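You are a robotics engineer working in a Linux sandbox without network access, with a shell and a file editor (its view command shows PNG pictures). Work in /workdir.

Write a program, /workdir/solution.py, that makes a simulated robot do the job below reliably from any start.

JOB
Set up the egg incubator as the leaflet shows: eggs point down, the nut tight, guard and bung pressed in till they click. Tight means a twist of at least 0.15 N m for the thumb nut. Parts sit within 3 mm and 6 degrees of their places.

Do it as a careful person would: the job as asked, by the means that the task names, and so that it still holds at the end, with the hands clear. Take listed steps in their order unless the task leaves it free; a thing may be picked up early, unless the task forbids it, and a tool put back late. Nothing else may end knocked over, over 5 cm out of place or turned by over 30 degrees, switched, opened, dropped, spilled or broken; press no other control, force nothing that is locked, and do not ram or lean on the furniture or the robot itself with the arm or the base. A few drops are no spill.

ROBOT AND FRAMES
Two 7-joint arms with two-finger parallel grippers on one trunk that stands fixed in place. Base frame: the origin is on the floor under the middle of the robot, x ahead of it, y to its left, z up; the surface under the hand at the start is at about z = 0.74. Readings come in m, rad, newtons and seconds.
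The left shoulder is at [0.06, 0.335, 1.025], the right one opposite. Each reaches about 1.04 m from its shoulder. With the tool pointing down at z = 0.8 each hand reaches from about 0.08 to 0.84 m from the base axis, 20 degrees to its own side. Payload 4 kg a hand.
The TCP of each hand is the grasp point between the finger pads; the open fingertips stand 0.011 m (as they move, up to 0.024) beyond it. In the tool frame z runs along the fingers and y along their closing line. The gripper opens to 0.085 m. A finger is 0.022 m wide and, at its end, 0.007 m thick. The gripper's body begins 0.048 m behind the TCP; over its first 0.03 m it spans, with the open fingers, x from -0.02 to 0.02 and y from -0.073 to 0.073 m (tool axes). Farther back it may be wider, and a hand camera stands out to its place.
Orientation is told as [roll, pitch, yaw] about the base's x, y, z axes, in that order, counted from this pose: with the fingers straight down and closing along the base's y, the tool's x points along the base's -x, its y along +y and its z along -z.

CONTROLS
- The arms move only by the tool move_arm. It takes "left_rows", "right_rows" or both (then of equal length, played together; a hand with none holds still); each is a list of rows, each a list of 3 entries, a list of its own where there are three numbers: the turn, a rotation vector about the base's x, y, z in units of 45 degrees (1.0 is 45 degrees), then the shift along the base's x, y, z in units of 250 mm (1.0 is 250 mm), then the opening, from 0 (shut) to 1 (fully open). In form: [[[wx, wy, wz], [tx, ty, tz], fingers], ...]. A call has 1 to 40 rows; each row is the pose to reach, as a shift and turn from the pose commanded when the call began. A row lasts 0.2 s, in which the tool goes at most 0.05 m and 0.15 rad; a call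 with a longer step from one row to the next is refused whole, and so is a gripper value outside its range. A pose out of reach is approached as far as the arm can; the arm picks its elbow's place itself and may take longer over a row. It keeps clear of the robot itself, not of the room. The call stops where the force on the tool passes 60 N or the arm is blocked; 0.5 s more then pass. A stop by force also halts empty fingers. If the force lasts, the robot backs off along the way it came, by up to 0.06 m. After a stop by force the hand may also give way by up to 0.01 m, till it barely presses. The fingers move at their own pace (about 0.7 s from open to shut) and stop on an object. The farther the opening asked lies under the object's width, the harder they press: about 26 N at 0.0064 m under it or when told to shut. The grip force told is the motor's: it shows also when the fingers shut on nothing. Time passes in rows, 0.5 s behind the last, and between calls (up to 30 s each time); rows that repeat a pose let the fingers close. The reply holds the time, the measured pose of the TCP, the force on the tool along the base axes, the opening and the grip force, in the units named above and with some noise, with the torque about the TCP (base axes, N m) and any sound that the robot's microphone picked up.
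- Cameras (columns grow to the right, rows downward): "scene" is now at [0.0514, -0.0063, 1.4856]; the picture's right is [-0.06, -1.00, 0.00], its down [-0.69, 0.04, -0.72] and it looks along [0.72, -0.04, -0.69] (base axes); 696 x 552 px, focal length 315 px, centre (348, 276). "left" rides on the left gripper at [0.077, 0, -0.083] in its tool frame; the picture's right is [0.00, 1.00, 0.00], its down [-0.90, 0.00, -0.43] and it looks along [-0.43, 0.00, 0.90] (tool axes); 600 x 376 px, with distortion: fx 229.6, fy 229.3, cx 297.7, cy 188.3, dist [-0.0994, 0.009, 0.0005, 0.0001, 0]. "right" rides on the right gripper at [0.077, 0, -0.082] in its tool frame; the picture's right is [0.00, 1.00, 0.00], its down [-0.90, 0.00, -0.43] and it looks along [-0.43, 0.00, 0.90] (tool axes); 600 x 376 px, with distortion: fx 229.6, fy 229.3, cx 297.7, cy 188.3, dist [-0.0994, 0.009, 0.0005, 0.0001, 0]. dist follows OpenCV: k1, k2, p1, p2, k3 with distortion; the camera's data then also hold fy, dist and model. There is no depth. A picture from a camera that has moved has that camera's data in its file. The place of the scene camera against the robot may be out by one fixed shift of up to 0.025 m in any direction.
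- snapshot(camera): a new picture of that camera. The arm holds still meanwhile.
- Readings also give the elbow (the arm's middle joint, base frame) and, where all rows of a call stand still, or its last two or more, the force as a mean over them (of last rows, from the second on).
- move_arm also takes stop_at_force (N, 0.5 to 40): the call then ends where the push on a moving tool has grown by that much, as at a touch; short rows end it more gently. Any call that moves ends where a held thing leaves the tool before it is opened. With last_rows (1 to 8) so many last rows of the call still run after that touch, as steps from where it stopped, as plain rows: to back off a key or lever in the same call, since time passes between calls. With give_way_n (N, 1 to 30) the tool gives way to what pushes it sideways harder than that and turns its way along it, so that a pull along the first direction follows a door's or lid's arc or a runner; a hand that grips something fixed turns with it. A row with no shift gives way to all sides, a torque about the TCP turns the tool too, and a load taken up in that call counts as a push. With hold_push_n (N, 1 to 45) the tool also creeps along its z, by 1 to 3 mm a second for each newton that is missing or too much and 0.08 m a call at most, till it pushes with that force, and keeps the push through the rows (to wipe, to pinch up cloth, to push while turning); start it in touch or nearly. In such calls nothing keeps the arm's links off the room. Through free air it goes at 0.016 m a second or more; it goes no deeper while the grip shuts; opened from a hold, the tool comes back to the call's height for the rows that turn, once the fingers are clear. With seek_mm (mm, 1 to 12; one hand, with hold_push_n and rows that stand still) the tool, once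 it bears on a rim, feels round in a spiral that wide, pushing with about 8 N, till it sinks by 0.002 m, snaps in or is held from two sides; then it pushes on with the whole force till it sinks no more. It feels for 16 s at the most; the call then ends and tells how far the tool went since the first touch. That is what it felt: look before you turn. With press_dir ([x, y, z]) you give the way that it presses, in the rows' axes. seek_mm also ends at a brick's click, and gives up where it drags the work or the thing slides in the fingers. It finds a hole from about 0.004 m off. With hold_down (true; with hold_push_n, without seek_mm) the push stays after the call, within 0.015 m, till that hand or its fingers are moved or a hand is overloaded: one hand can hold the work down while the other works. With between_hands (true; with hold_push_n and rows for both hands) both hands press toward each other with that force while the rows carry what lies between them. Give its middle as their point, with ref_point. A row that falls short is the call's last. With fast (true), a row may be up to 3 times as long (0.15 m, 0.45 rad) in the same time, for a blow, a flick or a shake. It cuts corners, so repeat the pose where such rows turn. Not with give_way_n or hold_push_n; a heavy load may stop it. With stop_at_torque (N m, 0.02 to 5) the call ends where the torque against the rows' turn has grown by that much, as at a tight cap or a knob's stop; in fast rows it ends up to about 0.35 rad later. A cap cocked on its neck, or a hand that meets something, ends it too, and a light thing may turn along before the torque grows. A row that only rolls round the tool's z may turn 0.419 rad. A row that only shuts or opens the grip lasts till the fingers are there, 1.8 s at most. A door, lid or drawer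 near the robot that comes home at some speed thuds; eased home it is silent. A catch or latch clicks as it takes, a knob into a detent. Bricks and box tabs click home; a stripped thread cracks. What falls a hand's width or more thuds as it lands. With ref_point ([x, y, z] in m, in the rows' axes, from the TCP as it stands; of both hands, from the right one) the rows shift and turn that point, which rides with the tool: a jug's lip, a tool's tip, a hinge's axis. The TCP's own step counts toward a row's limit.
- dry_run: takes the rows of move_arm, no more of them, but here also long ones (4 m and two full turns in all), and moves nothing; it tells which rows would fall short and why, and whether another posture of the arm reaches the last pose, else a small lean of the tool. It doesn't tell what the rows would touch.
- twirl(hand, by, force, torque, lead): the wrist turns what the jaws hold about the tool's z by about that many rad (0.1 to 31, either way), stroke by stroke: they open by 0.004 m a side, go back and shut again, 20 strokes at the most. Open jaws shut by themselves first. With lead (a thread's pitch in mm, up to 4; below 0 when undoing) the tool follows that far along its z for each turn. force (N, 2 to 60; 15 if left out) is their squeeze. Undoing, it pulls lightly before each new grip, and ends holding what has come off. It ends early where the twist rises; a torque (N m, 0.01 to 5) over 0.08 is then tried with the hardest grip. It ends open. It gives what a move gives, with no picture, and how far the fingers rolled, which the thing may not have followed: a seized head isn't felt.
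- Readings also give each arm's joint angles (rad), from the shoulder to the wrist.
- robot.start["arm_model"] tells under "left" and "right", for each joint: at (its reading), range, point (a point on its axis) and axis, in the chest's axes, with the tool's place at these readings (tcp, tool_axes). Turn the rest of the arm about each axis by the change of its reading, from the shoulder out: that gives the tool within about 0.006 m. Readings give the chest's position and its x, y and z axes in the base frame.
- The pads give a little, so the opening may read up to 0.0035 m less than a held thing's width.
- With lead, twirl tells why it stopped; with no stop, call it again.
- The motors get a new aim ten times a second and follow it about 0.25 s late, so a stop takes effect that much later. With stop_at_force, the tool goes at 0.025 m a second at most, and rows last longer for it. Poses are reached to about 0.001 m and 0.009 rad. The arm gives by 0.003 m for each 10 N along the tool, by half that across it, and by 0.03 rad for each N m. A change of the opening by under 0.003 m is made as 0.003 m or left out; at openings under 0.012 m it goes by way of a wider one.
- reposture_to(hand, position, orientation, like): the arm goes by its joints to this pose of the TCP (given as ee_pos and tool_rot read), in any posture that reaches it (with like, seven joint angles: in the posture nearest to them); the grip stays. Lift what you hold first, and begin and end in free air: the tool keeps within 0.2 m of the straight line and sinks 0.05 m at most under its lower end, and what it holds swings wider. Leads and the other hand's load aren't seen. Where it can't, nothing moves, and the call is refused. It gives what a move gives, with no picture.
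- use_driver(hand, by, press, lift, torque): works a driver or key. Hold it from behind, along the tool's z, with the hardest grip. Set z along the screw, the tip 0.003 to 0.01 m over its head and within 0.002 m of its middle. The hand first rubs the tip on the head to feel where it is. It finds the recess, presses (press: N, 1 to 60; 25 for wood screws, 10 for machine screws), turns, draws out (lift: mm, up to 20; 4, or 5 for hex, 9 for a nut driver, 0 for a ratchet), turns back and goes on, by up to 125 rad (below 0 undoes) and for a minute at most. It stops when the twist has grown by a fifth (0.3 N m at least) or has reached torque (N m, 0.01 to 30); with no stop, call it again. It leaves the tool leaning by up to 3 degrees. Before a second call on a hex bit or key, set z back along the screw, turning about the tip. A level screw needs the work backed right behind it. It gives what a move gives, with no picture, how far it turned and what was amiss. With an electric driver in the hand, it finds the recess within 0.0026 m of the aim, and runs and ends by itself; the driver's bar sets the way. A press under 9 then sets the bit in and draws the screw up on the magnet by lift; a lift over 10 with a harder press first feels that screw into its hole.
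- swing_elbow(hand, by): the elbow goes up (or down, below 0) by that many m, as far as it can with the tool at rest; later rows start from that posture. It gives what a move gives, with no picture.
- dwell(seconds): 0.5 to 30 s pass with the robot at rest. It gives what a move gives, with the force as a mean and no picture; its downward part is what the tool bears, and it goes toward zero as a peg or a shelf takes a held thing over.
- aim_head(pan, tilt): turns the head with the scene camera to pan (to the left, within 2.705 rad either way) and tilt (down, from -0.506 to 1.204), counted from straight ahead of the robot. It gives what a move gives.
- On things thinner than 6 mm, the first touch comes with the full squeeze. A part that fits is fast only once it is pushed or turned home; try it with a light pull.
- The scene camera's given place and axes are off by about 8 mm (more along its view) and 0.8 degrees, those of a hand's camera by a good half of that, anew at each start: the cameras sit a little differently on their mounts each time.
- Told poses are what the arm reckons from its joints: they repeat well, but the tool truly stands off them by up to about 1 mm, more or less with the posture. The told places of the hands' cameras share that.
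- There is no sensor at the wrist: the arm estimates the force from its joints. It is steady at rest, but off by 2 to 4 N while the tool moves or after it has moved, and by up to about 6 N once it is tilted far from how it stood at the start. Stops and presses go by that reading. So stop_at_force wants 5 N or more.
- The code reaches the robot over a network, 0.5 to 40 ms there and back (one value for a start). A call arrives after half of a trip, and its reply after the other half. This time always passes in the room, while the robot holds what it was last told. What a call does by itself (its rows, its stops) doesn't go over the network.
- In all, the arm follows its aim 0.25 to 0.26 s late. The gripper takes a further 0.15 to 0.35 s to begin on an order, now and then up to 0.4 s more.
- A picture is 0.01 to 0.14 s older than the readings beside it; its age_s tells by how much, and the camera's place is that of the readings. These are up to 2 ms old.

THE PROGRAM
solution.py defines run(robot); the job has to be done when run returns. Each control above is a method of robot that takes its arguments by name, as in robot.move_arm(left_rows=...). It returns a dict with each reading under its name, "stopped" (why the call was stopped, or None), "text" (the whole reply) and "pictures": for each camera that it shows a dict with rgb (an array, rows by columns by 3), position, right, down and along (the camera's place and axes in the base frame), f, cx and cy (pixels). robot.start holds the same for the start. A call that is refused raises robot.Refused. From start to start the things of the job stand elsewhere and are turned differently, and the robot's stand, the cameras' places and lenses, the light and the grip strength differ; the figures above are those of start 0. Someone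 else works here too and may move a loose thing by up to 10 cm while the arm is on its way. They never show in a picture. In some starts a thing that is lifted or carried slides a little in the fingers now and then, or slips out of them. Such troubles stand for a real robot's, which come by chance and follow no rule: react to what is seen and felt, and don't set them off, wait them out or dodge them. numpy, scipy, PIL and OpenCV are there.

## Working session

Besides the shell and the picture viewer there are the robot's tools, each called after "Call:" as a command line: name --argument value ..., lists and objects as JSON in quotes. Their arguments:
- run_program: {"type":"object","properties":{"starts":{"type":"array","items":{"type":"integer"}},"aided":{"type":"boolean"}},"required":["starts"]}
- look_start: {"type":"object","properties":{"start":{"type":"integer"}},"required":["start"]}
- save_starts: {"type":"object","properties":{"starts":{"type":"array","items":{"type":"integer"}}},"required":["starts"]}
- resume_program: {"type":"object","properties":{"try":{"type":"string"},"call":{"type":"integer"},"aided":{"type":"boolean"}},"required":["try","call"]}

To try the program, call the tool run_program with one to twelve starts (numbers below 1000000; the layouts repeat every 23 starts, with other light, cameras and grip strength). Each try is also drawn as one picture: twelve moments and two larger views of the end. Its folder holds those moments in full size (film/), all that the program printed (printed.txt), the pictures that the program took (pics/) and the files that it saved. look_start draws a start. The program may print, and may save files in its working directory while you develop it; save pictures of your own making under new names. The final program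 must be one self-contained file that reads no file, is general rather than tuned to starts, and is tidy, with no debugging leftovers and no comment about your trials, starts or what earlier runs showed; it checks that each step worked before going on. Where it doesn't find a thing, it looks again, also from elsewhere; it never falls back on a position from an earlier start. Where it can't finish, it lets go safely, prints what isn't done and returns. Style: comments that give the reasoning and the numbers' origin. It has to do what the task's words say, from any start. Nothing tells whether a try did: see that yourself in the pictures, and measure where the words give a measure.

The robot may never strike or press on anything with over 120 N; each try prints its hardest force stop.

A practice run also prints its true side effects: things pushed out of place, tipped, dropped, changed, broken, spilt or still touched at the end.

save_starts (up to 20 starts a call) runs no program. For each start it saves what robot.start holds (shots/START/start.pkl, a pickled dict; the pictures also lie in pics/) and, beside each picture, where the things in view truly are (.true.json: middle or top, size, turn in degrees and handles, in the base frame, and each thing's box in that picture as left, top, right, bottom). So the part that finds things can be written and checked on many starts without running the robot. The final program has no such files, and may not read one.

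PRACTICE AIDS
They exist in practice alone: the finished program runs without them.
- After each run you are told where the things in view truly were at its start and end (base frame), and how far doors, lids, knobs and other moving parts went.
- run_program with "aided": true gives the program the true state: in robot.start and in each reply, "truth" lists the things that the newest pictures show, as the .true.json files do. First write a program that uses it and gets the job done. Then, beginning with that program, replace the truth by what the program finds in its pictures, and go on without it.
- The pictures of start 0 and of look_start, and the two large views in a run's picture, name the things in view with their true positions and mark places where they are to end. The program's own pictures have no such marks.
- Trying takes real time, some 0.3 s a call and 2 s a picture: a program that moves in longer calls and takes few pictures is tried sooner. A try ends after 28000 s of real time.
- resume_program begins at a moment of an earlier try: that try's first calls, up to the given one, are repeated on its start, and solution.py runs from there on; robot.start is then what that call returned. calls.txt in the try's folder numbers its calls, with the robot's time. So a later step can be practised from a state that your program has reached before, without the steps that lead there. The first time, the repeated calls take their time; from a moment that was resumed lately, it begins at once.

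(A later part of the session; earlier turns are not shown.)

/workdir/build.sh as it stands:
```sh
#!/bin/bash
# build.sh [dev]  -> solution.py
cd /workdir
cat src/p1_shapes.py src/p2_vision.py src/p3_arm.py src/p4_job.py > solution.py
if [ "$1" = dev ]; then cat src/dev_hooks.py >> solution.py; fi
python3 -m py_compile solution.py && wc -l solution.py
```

```bash
cd /workdir && sed -n 1,290p src/p4_job.py
```

```text
# ---------------------------------------------------------------------------------------------------------------
# The job
# ---------------------------------------------------------------------------------------------------------------

PARTS = {'plate': 1, 'cover': 1, 'stand': 1, 'pot': 1, 'guard': 1, 'nut': 1, 'bung': 1, 'egg': 6, 'block': 1,
         'thermometer': 1}

# For each part (mm): what holds it; where on that its foot ends; and three heights above that place: where it
# can first meet its holder, below which it is surely caught, and where it rests till it is pressed or turned home.
SEATS = {'pot': ('base', [(-100, 0, 22)], (8, 5.5, 0)),
         'guard': ('pot', [(0, 0, 30)], (6, 4.2, 2)),
         'plate': ('base', [(30, 0, 42)], (22, 6, 0)),
         'nut': ('base', [(61, 0, 48)], (16, 12, 7)),
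         'egg': ('plate', [(x, y, -11.5) for x, y in EGG_HOLES], (10, 3, 0)),
         'cover': ('base', [(0, 0, 42)], (9, 5, 0)),
         'bung': ('cover', [(-100, 0, 62)], (9, 11, 7)),
         'thermometer': ('cover', [(95, 0, 35)], (33, 20, 0))}

# From 0.23 m up a picture spans some 0.5 by 0.3 m, so these spots cover the table within reach twice over.
SURVEY = {'right': [(0.39, -0.45), (0.62, -0.55), (0.70, -0.33), (0.63, -0.12), (0.39, -0.13)],
          'left': [(0.41, 0.36), (0.68, 0.33), (0.63, 0.10), (0.39, 0.10)]}

TIGHT = 0.22        # N m: the 0.15 asked for, and half as much again for the error of the wrist's estimate
THREAD_PITCH = 1    # mm, of an M6 stud


class Seat(Thing):
    """A part's place in the incubator, which goes along with its holder."""

    def __init__(self, kind, holder, place, reluctance=0):
        super().__init__(kind, holder.R, holder.at(*place))
        self.holder, self.place, self.reluctance = holder, place, reluctance
        self.entry, self.caught, self.proud = np.array(SEATS[kind][2]) * MM

    def renewed(self):
        return Seat(self.kind, self.holder, self.place)

    def released(self):
        """Where the fingers let go. Leaning ones would touch the cover before the thermometer's head does,
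        so its stem slides the last 8 mm by itself."""
        return Thing(self.kind, self.R, self.p + (8 * MM if self.kind == 'thermometer' else self.proud) * UP)

    def holds(self, part, proud=0):
        """Whether the part is here, with a margin on the 3 mm and 6 degrees asked for."""
        off = part.middle - self.middle - proud * UP
        angle = part.tilt if is_round(part.kind) else np.linalg.norm(rotation_between(self.R, part.R))
        return np.hypot(*off[:2]) < 2.5 * MM and abs(off[2]) < 2.5 * MM and angle < 4.5 * DEG


def loose(shift, rise, tilt, spin=0):
    """A freedom for fit: sigmas (mm and degrees) along and about the base's axes."""
    return np.diag([shift * MM, shift * MM, rise * MM, tilt * DEG, tilt * DEG, spin * DEG])


class Job:
    def __init__(self, robot):
        self.arms = [Arm(robot, side) for side in ('right', 'left')]
        self.things = []        # all that is known to be on the table or in the incubator, but not what is held
        self.built = []         # the base and the parts that are in place
        self.busy, self.spot = self.arms[0], None       # which arm worked last, and where
        self.twists = itertools.cycle((20, 145, -60, 90))       # each new search looks from another side

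    # ---- Finding things

    def go(self, arm, R, p):
        for other in self.arms:
            if other is not arm:
                other.park(self.things)
        arm.travel(R, p, self.things)
        if arm.lost_load():
            raise Trouble(f'the {arm.load.kind} slipped out of the fingers')

    def view_from(self, arm, xy, height, twist):
        """A picture from above xy, or from as near as the arm gets; twist 0 has the camera on the far side."""
        away = np.asarray(xy)[:2] - arm.shoulder[:2]
        R = tool_axes([0, 0, np.arctan2(away[1], away[0]) + np.pi - arm.outward * twist * DEG])
        if not arm.load:
            arm.asked = FULL_OPENING
        points = arm.points()
        for distance in np.arange(max(np.linalg.norm(away), 0.33), 0.3, -0.01):
            p = np.r_[arm.shoulder[:2] + distance * unit(away), TABLE + height]
            if arm.posture(R, p)[0] < 0.712 and crowding(R[None], p[None], points, self.things) < 0.2:
                break
        self.go(arm, R, p)
        return arm.look()

    def nearer_arm(self, point):
        return min(self.arms, key=lambda arm: np.linalg.norm(point - arm.shoulder) + 0.1 * arm.parked - bool(arm.load))

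    def sweep(self, arm, twist):
        return [self.view_from(arm, xy, 0.23, twist) for xy in SURVEY[arm.side]]

    def calibrate(self, arm):
        """Sweeps the table and learns how the camera really sits, from close pictures of the base from three sides."""
        for twist in (145, 90, 30):
            views = self.sweep(arm, twist)
            arm.camera.mount = np.zeros(6)
            learn_table_colour(views)
            self.things = self.things or find_leaflet(views)
            for base in search('base', views, [], least=0.05):
                close = [self.view_from(arm, base.p, 0.13, side) for side in (140, 50, -40)]
                if fit(base, close + best_views(views, base.middle, 2), reaches=(14, 10, 6, 4, 2.5, 1.5),
                       calibrate=True) > 0.65:
                    arm.camera.calibrated = True
                    return base, views + close
        raise Trouble('the base is nowhere to be seen')

    def missing(self):
        known = [thing.kind for thing in self.things + [arm.load for arm in self.arms if arm.load]]
        return {kind: count - known.count(kind) for kind, count in PARTS.items() if known.count(kind) < count}

    def all(self, kind):
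        return [thing for thing in self.things if thing.kind == kind]

    def search_missing(self, views, around=None):
        for kind, count in self.missing().items():
            self.things += search(kind, views, self.things, count, around)

    def survey(self):
        views = []
        for arm in self.arms:
            base, seen = self.calibrate(arm)
            views += seen
        self.built, self.things = [base], [base] + find_leaflet(views)
        self.search_missing(views)
        if set(self.missing()) & set(SEATS):
            self.search_table(views)

    def search_table(self, views):
        twist = next(self.twists)
        for arm in sorted(self.arms, key=lambda arm: arm.parked):
            if set(self.missing()) & set(SEATS):
                views = views + self.sweep(arm, twist)
                self.search_missing(views)

    def refitted(self, thing, views, freedom=None):
        """The thing as these views show it, or None if it isn't within a few millimetres of where it was."""
        trial = thing.copy()
        fit(trial, views, [t for t in self.things if t is not thing], (6, 4, 2.5, 1.5), freedom)
        return trial if enough(trial) and np.linalg.norm(trial.middle - thing.middle) < 6 * MM else None

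    def still_there(self, thing, views, freedom=None):
        """Tells whether the views show the thing where it was, and if so takes its exact place from them."""
        trial = self.refitted(thing, views, freedom)
        if trial:
            thing.R, thing.p, thing.score = trial.R, trial.p, trial.score
        return trial is not None

    def look_around(self, point):
        """After a surprise: checks what lies round a point, forgets what has gone, and looks for what is missing."""
        arm, views = self.nearer_arm(point), []
        for twist in (110, 0, -110):
            views.append(self.view_from(arm, point, 0.2, twist))
            if len(views) < 2:
                continue
            for thing in [t for t in self.things if t.shape.outlines and t not in self.built]:
                rate(thing, views, self.things)
                if thing.seen > 0.25 and np.linalg.norm(thing.middle - point) < 0.25 \
                        and not self.still_there(thing, best_views(views, thing.middle)):
                    self.things.remove(thing)
            self.follow_incubator(views)
            self.search_missing(views, (point, 0.3))
            if not set(self.missing()) & set(SEATS):
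                return
        self.search_table(views)

    def follow_incubator(self, views):
        """If the incubator has been moved, all that is built into it has gone along."""
        outer = next((part for part in self.built if part.kind == 'cover'), self.built[0])
        rate(outer, views, self.things)
        if outer.seen < 0.1 or self.still_there(outer, views):
            return
        for found in search(outer.kind, views, [], around=(outer.p, 0.12), least=0.1, lift=outer.p[2] - TABLE):
            # What tells its ends apart may be hidden by now, but it has been slid, not turned end for end.
            found.shift(np.zeros(3), UP * np.pi * (abs(wrap(found.yaw - outer.yaw)) > np.pi / 2))
            local = {part: part.seen_from(outer.R, outer.p) for part in self.built}
            fit(found, views, [local[part].moved(found.R, found.p) for part in self.built if part is not outer])
            for part in self.built if enough(found) else []:
                moved = local[part].moved(found.R, found.p)
                part.R, part.p = moved.R, moved.p

    # ---- Taking, carrying and setting down

    def take(self, plan):
        arm, part = plan.arm, plan.thing
        arm.asked = plan.width + plan.room
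        R, p = plan.tool()
        self.go(arm, R, p + HOVER * UP)
        views = [arm.look()]
        if not self.still_there(part, views):
            raise Moved(f'the {part.kind} is not where it was')
        R, p = plan.tool()
        arm.descend(R, p, [0.8 * HOVER, 0.65 * HOVER])
        if not arm.move(R, p, 5 * MM, stop_at_force=10):
            raise Trouble(f'the fingers met something on their way to the {part.kind}')
        # The second picture shows the part still between the fingers, and with the first it gives its height too.
        views.append(arm.look())
        if not self.refitted(part, views[1:]):
            raise Trouble(f'the {part.kind} is not between the fingers')
        self.still_there(part, views, on_table(part) + loose(0, 1, 0))
        arm.width, arm.grasp, arm.origin = plan.width, plan.centre, part
        arm.illusion = self.apparent_slip(arm, part, views[1])
        R, p = plan.tool()
        if np.linalg.norm(p - arm.p) > 1.2 * MM:
            arm.move(R, p)
        # Asking 3.5 mm less than an egg's width is the lightest grip there is; 6.5 mm less gives the full force.
        arm.set_opening(plan.width - (3.5 if part.kind == 'egg' else 6.5) * MM)
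        arm.load = part.seen_from(arm.R, arm.p)
        arm.load.p[1] -= (arm.load.p + arm.load.R @ arm.grasp)[1]       # the fingers have centred it
        self.things.remove(part)
        if arm.lost_load() or arm.opening > plan.width + 3.5 * MM:
            raise Trouble(f'the fingers did not close on the {part.kind}')
        arm.rise()

    def apparent_slip(self, arm, thing, view):
        """The shift and turn (tool axes) by which a thing between the fingers fits one picture best."""
        # Its weight draws it down between the pads and swings it about them; the plate can also roll on its post.
        across, down = arm.R[:, 1], unit(np.cross(arm.R[:, 1], np.cross(arm.R[:, 1], UP)))
        shifts = np.c_[down * 4 * MM, np.cross(across, down) * 0.5 * MM, across * 0.2 * MM]
        turns = np.c_[np.cross(across, down) * 0.3, across * 1.5, thing.R[:, 2] * (0.3 + 2 * (thing.kind == 'plate'))] * DEG
        lever = thing.middle - (thing.p + thing.R @ arm.grasp)
        freedom = np.block([[shifts, np.cross(turns.T, lever).T], [np.zeros((3, 3)), turns]])
        others, held, trials = [t for t in self.things if t is not thing], view.held, []
        view.held = None
        for slid in (0, 5 * MM, 10 * MM):
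            trials.append(thing.copy())
            trials[-1].shift(slid * down)
            if fit(trials[-1], [view], others, (6, 4, 2.5, 1.5), freedom) > 0.75:
                break
        view.held = held
        best = max(trials, key=lambda t: t.score - 0.05 * trials.index(t))
        return np.array([best.middle - thing.middle, rotation_between(thing.R, best.R)]) @ arm.R

    def look_at_load(self, arm):
        """Takes a picture, and measures in it whether the load has slid or turned between the fingers.

        One picture tells depth and tilt badly, but it errs alike each time: its error at the grasp is taken off.
        """
        if arm.lost_load():
            raise Trouble(f'the {arm.load.kind} slipped out of the fingers')
        view = arm.look()
        slipped = arm.load.copy()
        slipped.shift(*self.apparent_slip(arm, view.held, view) - arm.illusion)
        # Light and background alone move an edge by up to half a pixel.
        if outline_shift(view, view.held, slipped.moved(arm.R, arm.p)) > 0.8:
            arm.load = slipped
            view.held = arm.held
        return view

    def spun_for(self, arm, goal):
        """The turn about its own axis with which the load goes most easily into the goal's pose, and that cost."""
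        spins = turn(np.outer(SPINS if is_round(goal.kind) else [0], UP))
        R = goal.R @ spins @ arm.load.R.T
        cost = arm.effort(R, goal.p - R @ arm.load.p, open_hand(arm.width, ROOM[1]), self.things)
        return spins[np.argmin(cost)], cost.min()

    def tool_for(self, arm, goal, spin, above=0):
        R = goal.R @ spin @ arm.load.R.T
        return R, goal.p + above * UP - R @ arm.load.p

    def let_go(self, arm):
        """Opens the fingers just enough to free the load, and returns it as a thing on the table."""
        part, arm.load = arm.held, None
        arm.set_opening(arm.width + ROOM[1])
        self.things.append(part)
        return part

    def rest(self, arm, place):
        """Puts the load down on the table, for a fresh grip."""
        spin, _ = self.spun_for(arm, place)
        self.go(arm, *self.tool_for(arm, place, spin, HOVER))
        self.look_at_load(arm)
        if not arm.move(*self.tool_for(arm, place, spin, 6 * MM), 4 * MM, stop_at_force=7) \
                and arm.held.p[2] > place.p[2] + 10 * MM:
            raise Trouble(f'something is in the way of putting the {place.kind} down')
        arm.move(*self.tool_for(arm, place, spin, -1 * MM), 1 * MM, stop_at_force=5)
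        part = self.let_go(arm)
        part.R, part.p = place.R, place.p
        arm.rise()

    def set_aside(self, arm):
        """Puts the load down wherever it can rest."""
        places = resting_places(arm.held, self.things, arm.p)
        if all(thing.distance(np.r_[arm.origin.middle[:2], TABLE]) > 20 * MM for thing in self.things):
            places.append(arm.origin)
        self.rest(arm, min(places, key=lambda place: self.spun_for(arm, place)[1] - 5 * (place is arm.origin)))

    def measure_holder(self, seat, views):
```

```bash
cd /workdir && sed -n 290,510p src/p4_job.py; cat src/dev_hooks.py
```

```text
    def measure_holder(self, seat, views):
        """Each posture of the arm has its own error of about 1 mm, so the holder is measured from this one."""
        holder = seat.holder
        if not self.still_there(holder, views, loose(3, 1, 0, 0 if is_round(holder.kind) else 1)):
            raise Moved(f'the {holder.kind} is not where it was')
        return seat.renewed()

    def insert(self, arm, seat):
        """Lowers the load into its seat, lets go, and returns the part as it is then seen."""
        spin, cost = self.spun_for(arm, seat.released())
        if not np.isfinite(cost):
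            raise Trouble(f'the {seat.kind} cannot be brought in with this grip')
        self.spot = seat.middle
        self.go(arm, *self.tool_for(arm, seat, spin, HOVER))
        views = [self.look_at_load(arm)]
        seat = self.measure_holder(seat, views)
        # If the part lands on a rim, it is lifted and tried a little aside, in widening rings; nothing is dragged.
        stride = (2.2 if seat.kind == 'thermometer' else 0.9) * MM
        for k, aside in enumerate(np.vstack([np.zeros((2, 3)), circle(0, 0, 0, stride, 6), circle(0, 0, 0, 2 * stride, 10)])):
            arm.move(*self.tool_for(arm, seat, spin, seat.entry + 14 * MM))
            if k < 2:
                views.append(self.look_at_load(arm))
                seat = self.measure_holder(seat, views)
            R, p = self.tool_for(arm, seat, spin)
            arm.descend(R, p + aside, seat.entry + np.array([10, 6.5, 3]) * MM)
            if self.lower(arm, R, p + aside, seat):
                break
        else:
            raise Trouble(f'the {seat.kind} does not go in')
        part = self.let_go(arm)
        part.R, part.p = seat.R, seat.p + seat.proud * UP
        views = [arm.look()]
        arm.rise()
        return self.inspect(part, seat, views + [arm.look()])

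    def lower(self, arm, R, p, seat):
        """Goes down till the load is in or bears on something; tells whether it is in."""
        if arm.lost_load():
            raise Trouble(f'the {seat.kind} slipped out of the fingers')
        # A stop takes 0.25 s and the arm's stiffness is 3.3 N/mm at most, so rows of 1 and 2 mm add 4 and 8 N to it.
        gentle = seat.kind in ('egg', 'thermometer')
        end = p + seat.released().p - seat.p - (1 if gentle else 3) * MM * UP
        arm.move(R, end, (1 if gentle else 2) * MM, stop_at_force=5 if gentle else 7)
        return arm.p[2] - p[2] < seat.caught

    def inspect(self, part, seat, views):
        """Measures a part that has been set in; the holder is measured in the same pictures, so errors cancel."""
        if part.kind not in ('guard', 'cover'):     # which hide their holders
            seat = self.measure_holder(seat, views)
        spin = 0 if is_round(part.kind) else 2
        fit(part, views, self.things, (6, 4, 2.5, 1.5), loose(3, 2, 5 if part.kind == 'egg' else 1, spin))
        return part, seat

    def free_seats(self, kind):
        holder, places, _ = SEATS[kind]
        holder = next(thing for thing in self.built if thing.kind == holder)
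        # The middle holes of the plate come first, while there is room for the fingers beside them.
        seats = [Seat(kind, holder, place, 3 * (place[0] != 0 and kind == 'egg')) for place in places]
        return [seat for seat in seats if not any(t.kind == kind and t.distance(seat.middle) < 0 for t in self.built)]

    def bring(self, kind):
        """Makes one move toward a seat; returns the part and its seat if that move ended there."""
        arm = next((arm for arm in self.arms if arm.load), None)
        if arm:
            return self.insert(arm, min(self.free_seats(kind), key=lambda seat: self.spun_for(arm, seat.released())[1]))
        parts = [part for part in self.all(kind) if part not in self.built]
        if not parts:
            self.search_table([])
            if not any(part not in self.built for part in self.all(kind)):
                raise Trouble(f'the {kind} was not found')
            return None
        plan = plan_move(self.arms, parts, self.free_seats(kind), self.things)
        self.busy, self.spot = plan.arm, plan.thing.middle
        self.take(plan)
        if isinstance(plan.goal, Seat):
            return self.insert(plan.arm, plan.goal)
        self.rest(plan.arm, plan.goal)

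    def install(self, kind):
        """Brings one part of this kind to a free seat, and goes on till it is seen to sit there."""
        trouble = None
        for _ in range(10):
            try:
                if trouble:
                    self.recover(trouble)
                    trouble = None
                part, seat = self.bring(kind) or (None, None)
                if part and not enough(part):
                    self.things.remove(part)
                    raise Trouble(f'the {kind} is not to be seen in its place')
                if part and seat.holds(part, seat.proud):
                    part.R = seat.R if is_round(kind) else turn(UP * part.yaw)
                    self.built.append(part)
                    return part, seat
            except Trouble as new:
                print(f'Setback: {new}.')
                trouble = new
        raise trouble or Trouble(f'the {kind} does not sit right')

    def recover(self, trouble):
        """Frees the hand, and takes stock of what lies round the place where things went wrong."""
        arm = self.busy
        if arm.load:
            self.spot = arm.held.middle
            if arm.lost_load() or arm.opening > arm.width + 3.5 * MM:
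                arm.load = None
                arm.set_opening(max(arm.opening, arm.width) + ROOM[1])
        arm.rise(np.clip(TABLE + 0.16 - arm.p[2], 0, HOVER))
        # If only its seat has moved the load is kept, unless it is the cover, which spoils the view.
        if arm.load and (arm.load.kind == 'cover' or not isinstance(trouble, Moved)):
            self.set_aside(arm)
        if self.spot is not None:
            self.look_around(self.spot)

    # ---- Pressing and turning

    def stand_over(self, part, height, opening, pitches):
        """The best arm and tool pose that has the middle of the fingertips on the part's axis at this height."""
        R = tool_axes([[0, pitch * DEG, spin] for pitch in pitches for spin in SPINS])
        # Leaning fingers touch with the lower edge of their 22 mm wide ends.
        p = part.at(0, 0, height) - R[..., 2] * finger_reach(opening) + R[..., 0] * 11 * MM * np.sign(R[:, 2:, 0].round(2))
        others = [thing for thing in self.things if thing is not part]
        cost = np.array([arm.effort(R, p, hand_points(opening), others) + 0.3 * arm.parked
                         + 10 * (1 + R[:, 2, 2]) for arm in self.arms])
        k, best = np.unravel_index(np.argmin(cost), cost.shape)
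        if not np.isfinite(cost[k, best]):
            raise Trouble(f'neither hand reaches the {part.kind}')
        return self.arms[k], R[best], p[best] - part.p

    def come_over(self, part, height, opening, pitches):
        """Brings a hand to hover over a part in the incubator; returns it with the pose to go down to."""
        for _ in range(3):
            arm, R, offset = self.stand_over(part, height, opening, pitches)
            arm.asked = opening + ROOM[0]
            self.go(arm, R, part.p + offset + HOVER * UP)
            if self.still_there(part, [arm.look()], loose(3, 0, 0)):
                return arm, R, part.p + offset
            self.look_around(part.middle)
        raise Trouble(f'the {part.kind} is not where it was put')

    def press(self, part, travel, force):
        """Presses on a part's top with shut fingers."""
        arm, R, p = self.come_over(part, part.shape.high[2] / MM, 0, (0, 8, -8, 16, -16, 24, -24))
        arm.set_opening(0)
        arm.descend(R, p, [10 * MM, 4 * MM])
        # Arm and pads give 0.6 mm for each newton; the rows go a little farther, so that the force ends the call.
        arm.move(R, p - (travel + (0.6 * force + 4) * MM) * UP, 1.2 * MM, stop_at_force=force)
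        arm.rise()

    def press_home(self, kind):
        """Sets a push fit in and presses it till it clicks; if it won't, it is set in afresh."""
        for arm in self.arms:
            arm.clicked = False
        for _ in range(3):
            part, seat = self.install(kind)
            for force in (28, 40):      # push fits take up to 30 N, and the force is known to 4 N
                self.press(part, seat.proud, force)
                if any(arm.clicked for arm in self.arms):
                    part.p = part.p - seat.proud * UP
                    return
            self.built.remove(part)
        raise Trouble(f'the {kind} did not click')

    def fasten_nut(self):
        nut, seat = self.install('nut')
        (_, _, height), width, depth = GRIPS['nut'][0]
        arm, R, p = self.come_over(nut, height - depth, width * MM, [0])
        arm.descend(R, p, [30 * MM, 20 * MM])
        arm.move(R, p, 4 * MM, stop_at_force=10)
        # The nut has some 7 turns to go; a call of 12 rad takes five strokes.
        for _ in range(9):
            arm.call('twirl', hand=arm.side, by=12, lead=THREAD_PITCH, torque=TIGHT)
            if arm.stopped:
                break
        tight = 'torque asked for' in (arm.stopped or '')
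        arm.asked = arm.opening
        arm.rise()
        nut.p = seat.p
        nut, seat = self.inspect(nut, seat, [arm.look()])
        if not (tight and seat.holds(nut)):
            raise Trouble('the nut is not tight')

    def finish(self):
        """Leaves the hands empty and clear of the work."""
        for arm in self.arms:
            try:
                if arm.load and not arm.lost_load():
                    self.set_aside(arm)
                arm.load = None
                arm.park(self.things)
            except Trouble as trouble:
                print(f'Could not tidy up: {trouble}.')

    def steps(self):
        return [('finding the parts', self.survey),
                ('the pot', lambda: self.install('pot')),
                ('the guard', lambda: self.press_home('guard')),
                ('the egg plate', lambda: self.install('plate')),
                ('the thumb nut', self.fasten_nut),
                *[(f'egg {n}', lambda: self.install('egg')) for n in range(1, 7)],
                ('the cover', lambda: self.install('cover')),
                ('the bung', lambda: self.press_home('bung')),
                ('the thermometer', lambda: self.install('thermometer'))]


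def run(robot):
    job = Job(robot)
    steps = job.steps()
    for k, (_, step) in enumerate(steps):
        try:
            step()
        except Trouble as trouble:
            print(f'Stopped: {trouble}. Not done: {", ".join(name for name, _ in steps[k:])}.')
            break
    else:
        print('The incubator is set up.')
    job.finish()


# ======================= development hooks (never in the final file) =======================
import pickle, time, traceback, base64, zlib
RESUME = None
ONLY = None
_NAME={'incubator base':'base','water pot':'pot','egg plate':'plate','hatching egg':'egg','incubator cover':'cover','thermometer':'thermometer','pot guard':'guard','thumb nut':'nut','filler bung':'bung','egg stand':'stand','thermometer block':'block','leaflet':'leaflet'}
_H={'base':32,'pot':18,'plate':17,'egg':27.7,'cover':44,'thermometer':23.5,'guard':12.5,'nut':11,'bung':10,'stand':15,'block':15,'leaflet':0}
class D: n=0; t=0; truth=[]; all={}; views=[]; job=None; f=None; t0=time.time()
def log(*a):
    if D.f is None: D.f=open('log.txt','a')
    D.f.write(f'{D.n:4d} {D.t:6.1f} '+' '.join(str(x) for x in a)+'\n'); D.f.flush()
def f1(v,k=1e3,d=1): return '('+','.join(f'{x*k:.{d}f}' for x in v)+')'
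def cmp(t,T=None):
    if t is None: return 'None'
    c=[x for x in (D.truth if T is None else T) if _NAME.get(x['name'])==t.kind]; b=t.at(0,0,_H[t.kind])
    s=f'{t.kind}:{t.score:.2f}{f1(t.p)} t{t.tilt/DEG:.1f}'
    if not c: return s
    x=min(c,key=lambda x:np.linalg.norm(x['centre']-b))
    s+=f" err{f1(b-x['centre'],d=1)} T{x['tilt']}"
    if t.kind in('base','plate','cover','stand'): s+=f" dy{wrap(t.yaw-x['yaw']*DEG)/DEG:.1f}"
    return s
def dump(t): return None if t is None else (t.kind,t.R.copy(),t.p.copy(),t.score)
class Spy:
    def __init__(s,r): s.r=r; s.start=r.start; s.Refused=r.Refused
    def __getattr__(s,name):
        def call(**kw):
            try: rep=getattr(s.r,name)(**kw)
            except s.r.Refused as e: log('REFUSED',name,e); D.n+=1; raise
            D.n+=1; D.t=rep.get('t',D.t)
            if rep.get('truth') is not None and name=='snapshot':
                D.truth=rep['truth']
                for x in D.truth: D.all[tuple(x['centre'])]=x
            if name!='snapshot':
                h=kw.get('hand') or ('left' if 'left_rows' in kw else 'right')
                snd=[l for l in rep['text'].split('\n') if not l.startswith(('left_','right_','chest','head','t:','left joints','right joints','stopped'))]
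                o={k:v for k,v in kw.items() if 'rows' not in k and k!='hand'}
                log('   .',name[:5],h[0],len(kw.get(h+'_rows',[])),o or '',f1(rep[h+'_ee_pos']),f1(rep[h+'_tool_rot'],1/DEG),'F',f1(rep[h+'_force'],1),'op',round(rep[h+'_opening']*1e3,1),rep[h+'_grip_force'],
                    'q',f1(rep[h+'_joint angles'],1) if len(kw.get(h+'_rows',[]))>7 and 'stop_at_force' not in kw else '', ('M'+f1(rep[h+'_moment'],1,2)) if name=='twirl' else '',(rep['stopped'] or '')[:110],snd or '')
            return rep
        return call
def wrapm(cls,name,after):
    old=getattr(cls,name)
    def new(self,*a,**k):
        r=old(self,*a,**k); after(self,r,*a,**k); return r
    setattr(cls,name,new)
def _look(arm,v):
    v.n=D.n
    D.views.append(dict(n=D.n,side=arm.side,R=arm.R,p=arm.p,opening=arm.opening,held=dump(v.held),cam=arm.camera.__dict__,things=[dump(t) for t in D.job.things],truth=D.truth))
    log('look',arm.side)
wrapm(Arm,'look',_look)
_ref=Job.refitted
def refitted(self,thing,views,freedom=None):
    r=_ref(self,thing,views,freedom)
    log('refit',[v.n for v in views],cmp(r) if r else 'LOST '+cmp(thing)+f' rate {rate(thing.copy(),views,[t for t in self.things if t is not thing]):.2f}','moved',f1(r.middle-thing.middle) if r else ''); return r
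Job.refitted=refitted
_lal=Job.look_at_load; _os=outline_shift
def outline_shift(v,a,b):
    D.slip=(_os(v,a,b),b); return D.slip[0]
def look_at_load(self,arm):
    a=arm.held; a0=arm.load; v=_lal(self,arm); b=D.slip[1]
    log('load',cmp(a),f'px {D.slip[0]:.2f} slip',f1(b.middle-a.middle),f1(rotation_between(a.R,b.R)@arm.R,1/DEG),'illus',f1(arm.illusion[0]),f1(arm.illusion[1],1/DEG),'' if a0 is arm.load else 'APPLIED '+cmp(v.held)); return v
Job.look_at_load=look_at_load
_low=Job.lower
def lower(self,arm,R,p,seat):
    e=arm.p-p; er=rotation_between(R,arm.R); r=_low(self,arm,R,p,seat)
    log('lower',seat.kind,r,'before',f1(e),f1(er,1/DEG),'after',f1(arm.p-p),'F',f1(arm.reply[arm.side+'_force'],1),'stop' if arm.stopped else ''); return r
Job.lower=lower
wrapm(Job,'inspect',lambda s,r,*a:log('inspect',cmp(r[0]),'off seat',f1(r[0].middle-r[1].middle),'dyaw',round(wrap(r[0].yaw-r[1].yaw)/DEG,1)))
wrapm(Job,'calibrate',lambda s,r,arm:log('calib',arm.side,cmp(r[0]),f1(arm.camera.mount)))
def _all(s,*a): 
    for t in s.things: log('   thing',cmp(t,list(D.all.values())))
wrapm(Job,'survey',_all); wrapm(Job,'look_around',_all)
_pm=plan_move
def plan_move(*a):
    t=time.process_time(); p=_pm(*a); log('PLAN',p.thing.kind,f1(p.thing.p),p.arm.side,f'cost {p.cost:.1f} pitch {p.pitch/DEG:.0f} w {p.width*1e3:.0f} room {p.room*1e3:.0f}',type(p.goal).__name__,f1(p.goal.p),f't{p.goal.tilt/DEG:.0f}',f'{time.process_time()-t:.1f}s'); return p
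_print=print
def print(*a): log('PRINT',*a); _print(*a)
def _state(job,k):
    return dict(k=k,n=D.n,start={**D.start,**{k:v for a in job.arms for k,v in a.reply.items() if k.startswith(a.side)}},things=[dump(t) for t in job.things],built=[job.things.index(t) for t in job.built],arms=[dict(cam=dict(a.camera.__dict__),asked=a.asked,parked=a.parked) for a in job.arms])
def run(robot):
    spy=Spy(robot)
    if RESUME:
        spy.start={**pickle.loads(zlib.decompress(base64.b64decode(RESUME)))['start'],**robot.start}
    D.start={k:v for k,v in spy.start.items() if k not in('pictures','truth','text')}
    job=D.job=Job(spy); k0=0; states=[]
    if RESUME:
        st=pickle.loads(zlib.decompress(base64.b64decode(RESUME))); k0=st['k']; D.n=st['n']
        job.things=[Thing(*t[:3]) for t in st['things']]; job.built=[job.things[i] for i in st['built']]
        for a,x in zip(job.arms,st['arms']): a.camera.__dict__.update(x['cam']); a.asked=x['asked']; a.parked=x['parked']
    steps=job.steps()
    try:
        for k,(name,step) in enumerate(steps):
            if k<k0: continue
            if ONLY and k>=ONLY: break
            states.append(_state(job,k)); log('STEP',k,name,f'cpu {time.process_time():.0f} real {time.time()-D.t0:.0f}')
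            try: step()
            except Trouble as e: print('Stopped:',e,'at',name); break
            finally: pickle.dump(dict(views=D.views,states=states),open('dev.pkl','wb'))
        else: print('done',f'sim {D.t:.0f} cpu {time.process_time():.0f} real {time.time()-D.t0:.0f}')
        states.append(_state(job,k+1)); job.finish()
    except Exception: print(traceback.format_exc())
    pickle.dump(dict(views=D.views,states=states),open('dev.pkl','wb'))
```

```bash
cd /workdir && ls dev runs | head -80 && cat dev/ed.py dev/lg.sh dev/dv.py dev/resume.py dev/stats.py && nproc
```

```text
dev:
col.py
dims.py
dv.py
ed.py
eng0.py
lg.sh
lib0.py
m1.py
m2.py
m3.py
m4.py
meas.py
mont.py
nutc.py
par.pkl
par2.pkl
resume.py
stats.py
t3.py
t4.py
tp.py
tv.py
v2.py

runs:
003_start0
004_start0
005_start0
006_start0
007_start0
008_start0
008_start15
008_start17
008_start8
009_start0
009_start17
009_start2
009_start8
010_start0
010_start17
010_start2
010_start8
011_start0
011_start17
011_start2
011_start8
012_start0
013_start1
013_start15
013_start17
013_start18
013_start2
013_start8
013_start9
def sub(f,*pairs):
    f='/workdir/src/'+f; s=open(f).read()
    for a,b in zip(pairs[::2],pairs[1::2]):
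        assert s.count(a)==1,(f,a,s.count(a)); s=s.replace(a,b)
    open(f,'w').write(s)
def between(f,a,b,new):
    f='/workdir/src/'+f; s=open(f).read(); i=s.index(a); j=s.index(b,i); open(f,'w').write(s[:i]+new+s[j:])
P1,P2,P3,P4,DH='p1_shapes.py','p2_vision.py','p3_arm.py','p4_job.py','dev_hooks.py'
#!/bin/bash
# lg.sh run [pattern]: the log without the calls
grep -v '^ *[0-9]* *[0-9.]*    \. \| look \(left\|right\)' /workdir/runs/$1/log.txt | grep -E "${2:-.}" | cut -c1-${3:-170}
import sys,glob,pickle,time,json,os
sys.path.insert(0,'/workdir'); sys.path.insert(0,'/workdir/dev')
exec(''.join(open(f'/workdir/src/{n}.py').read() for n in('p1_shapes','p2_vision','p3_arm','p4_job')))
from mont import mont
_h=open('/workdir/src/dev_hooks.py').read(); exec(_h[_h.index('_NAME='):_h.index('class Spy')])
def und(t):
    if t is None: return None
    x=Thing(*t[:3]); x.score=t[3]; return x
class Run:
    def __init__(s,name):
        s.d=glob.glob(f'/workdir/runs/{name}')[0]; d=pickle.load(open(s.d+'/dev.pkl','rb')); s.meta={m['n']:m for m in d['views']}; s.states=d['states']; s.cams={}; s.c={}
        s.files=sorted(glob.glob(s.d+'/pics/*.png'),key=lambda f:int(os.path.basename(f).split('_')[0]))
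        s.files=[f for f in s.files if not os.path.basename(f).startswith('000')]
        s.file=dict(zip(sorted(s.meta),s.files[-len(s.meta):]))
    def __call__(s,n):
        if n in s.c: return s.c[n]
        m=s.meta[n]; f=s.file[n]; pic=json.load(open(f[:-3]+'json')); pic['rgb']=cv2.imread(f)[:,:,::-1].copy()
        if m['side'] not in s.cams: s.cams[m['side']]=Camera(); s.cams[m['side']].__dict__.update(m['cam'])
        v=View(pic,s.cams[m['side']],m['R'],m['p'],m['opening'],und(m['held'])); v.things=[und(t) for t in m['things']]; v.truth=m['truth']; v.n=n; v.tR,v.tp=m['R'],m['p']; s.c[n]=v
        return v
def overlay(v,things=None,sc=2,crop=None):
    things=(v.things+([v.held] if v.held else [])) if things is None else things
    im=cv2.resize(v.rgb[:,:,::-1],None,fx=sc,fy=sc,interpolation=cv2.INTER_CUBIC)
    for t in things:
        if not t.shape.outlines: continue
        e=Edges(v,t,things)
        if not len(e.uv): continue
        o,w=e.measure(2); g=w*np.exp(-.5*(o/.9)**2)*e.colour_match()
        for p,k in zip((e.uv+.5)*sc-.5,g): cv2.circle(im,(int(p[0]*16),int(p[1]*16)),12 if sc<3 else 18,(0,255,0) if k>.5 else (255,0,255),-1,cv2.LINE_AA,4)
    if crop: im=im[int(crop[1]*sc):int(crop[3]*sc),int(crop[0]*sc):int(crop[2]*sc)]
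    im=np.ascontiguousarray(im); cv2.putText(im,str(v.n),(3,14),0,0.5,(255,255,0),1)
    return im
if __name__=='__main__':
    # dv.py run cols scale crop n...
    r=Run(sys.argv[1]); crop=None if sys.argv[4]=='-' else [int(x) for x in sys.argv[4].split(',')]
    mont([overlay(r(int(n.rstrip('r'))),[] if n.endswith('r') else None,float(sys.argv[3]),crop) for n in sys.argv[5:]],int(sys.argv[2]))
import sys,pickle,zlib,base64,subprocess
subprocess.run(['/workdir/build.sh','dev'])
st=next(s for s in pickle.load(open(f'/workdir/runs/{sys.argv[1]}/dev.pkl','rb'))['states'] if s['k']==int(sys.argv[2]))
s=open('/workdir/solution.py').read().replace('RESUME = None','RESUME = '+repr(base64.b64encode(zlib.compress(pickle.dumps(st))).decode()))
if len(sys.argv)>3: s=s.replace('ONLY = None','ONLY = '+sys.argv[3])
open('/workdir/solution.py','w').write(s); print('call',st['n'])
import sys,re,glob,numpy as np,collections
S=collections.defaultdict(list); E=collections.defaultdict(list)
for f in sorted(glob.glob(f'/workdir/runs/{sys.argv[1]}/log.txt')):
    step=0
    for l in open(f):
        if ' STEP ' in l: step=int(l.split()[3])
        m=re.search(r'(thing|refit (\[.*?\])|inspect|load) (\w+):([\d.]+)\(.*?err\((.*?)\)',l)
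        if not m or m[3]=='leaflet': continue
        c=m[1].split()[0]+(str(m[2].count(',')+1) if m[2] else '')
        if c=='thing' and step: continue
        e=np.array([float(x) for x in m[5].split(',')])
        if np.linalg.norm(e)>8: print('FAR',f.split('/')[-2],l.strip()[:110]) if c=='thing' else 0; continue
        S[m[3],c].append(float(m[4])); E[m[3],c].append(e)
for k in sorted({k for k,_ in S}):
    print(k,' | '.join(f"{c} {min(S[k,c]):.2f}/{np.median(S[k,c]):.2f} xy{np.sqrt(np.mean(np.array(E[k,c])[:,:2]**2)):.1f} z{np.mean(np.array(E[k,c])[:,2]):+.1f}" for c in('thing','refit1','refit2','load','inspect') if S.get((k,c))))
2
```

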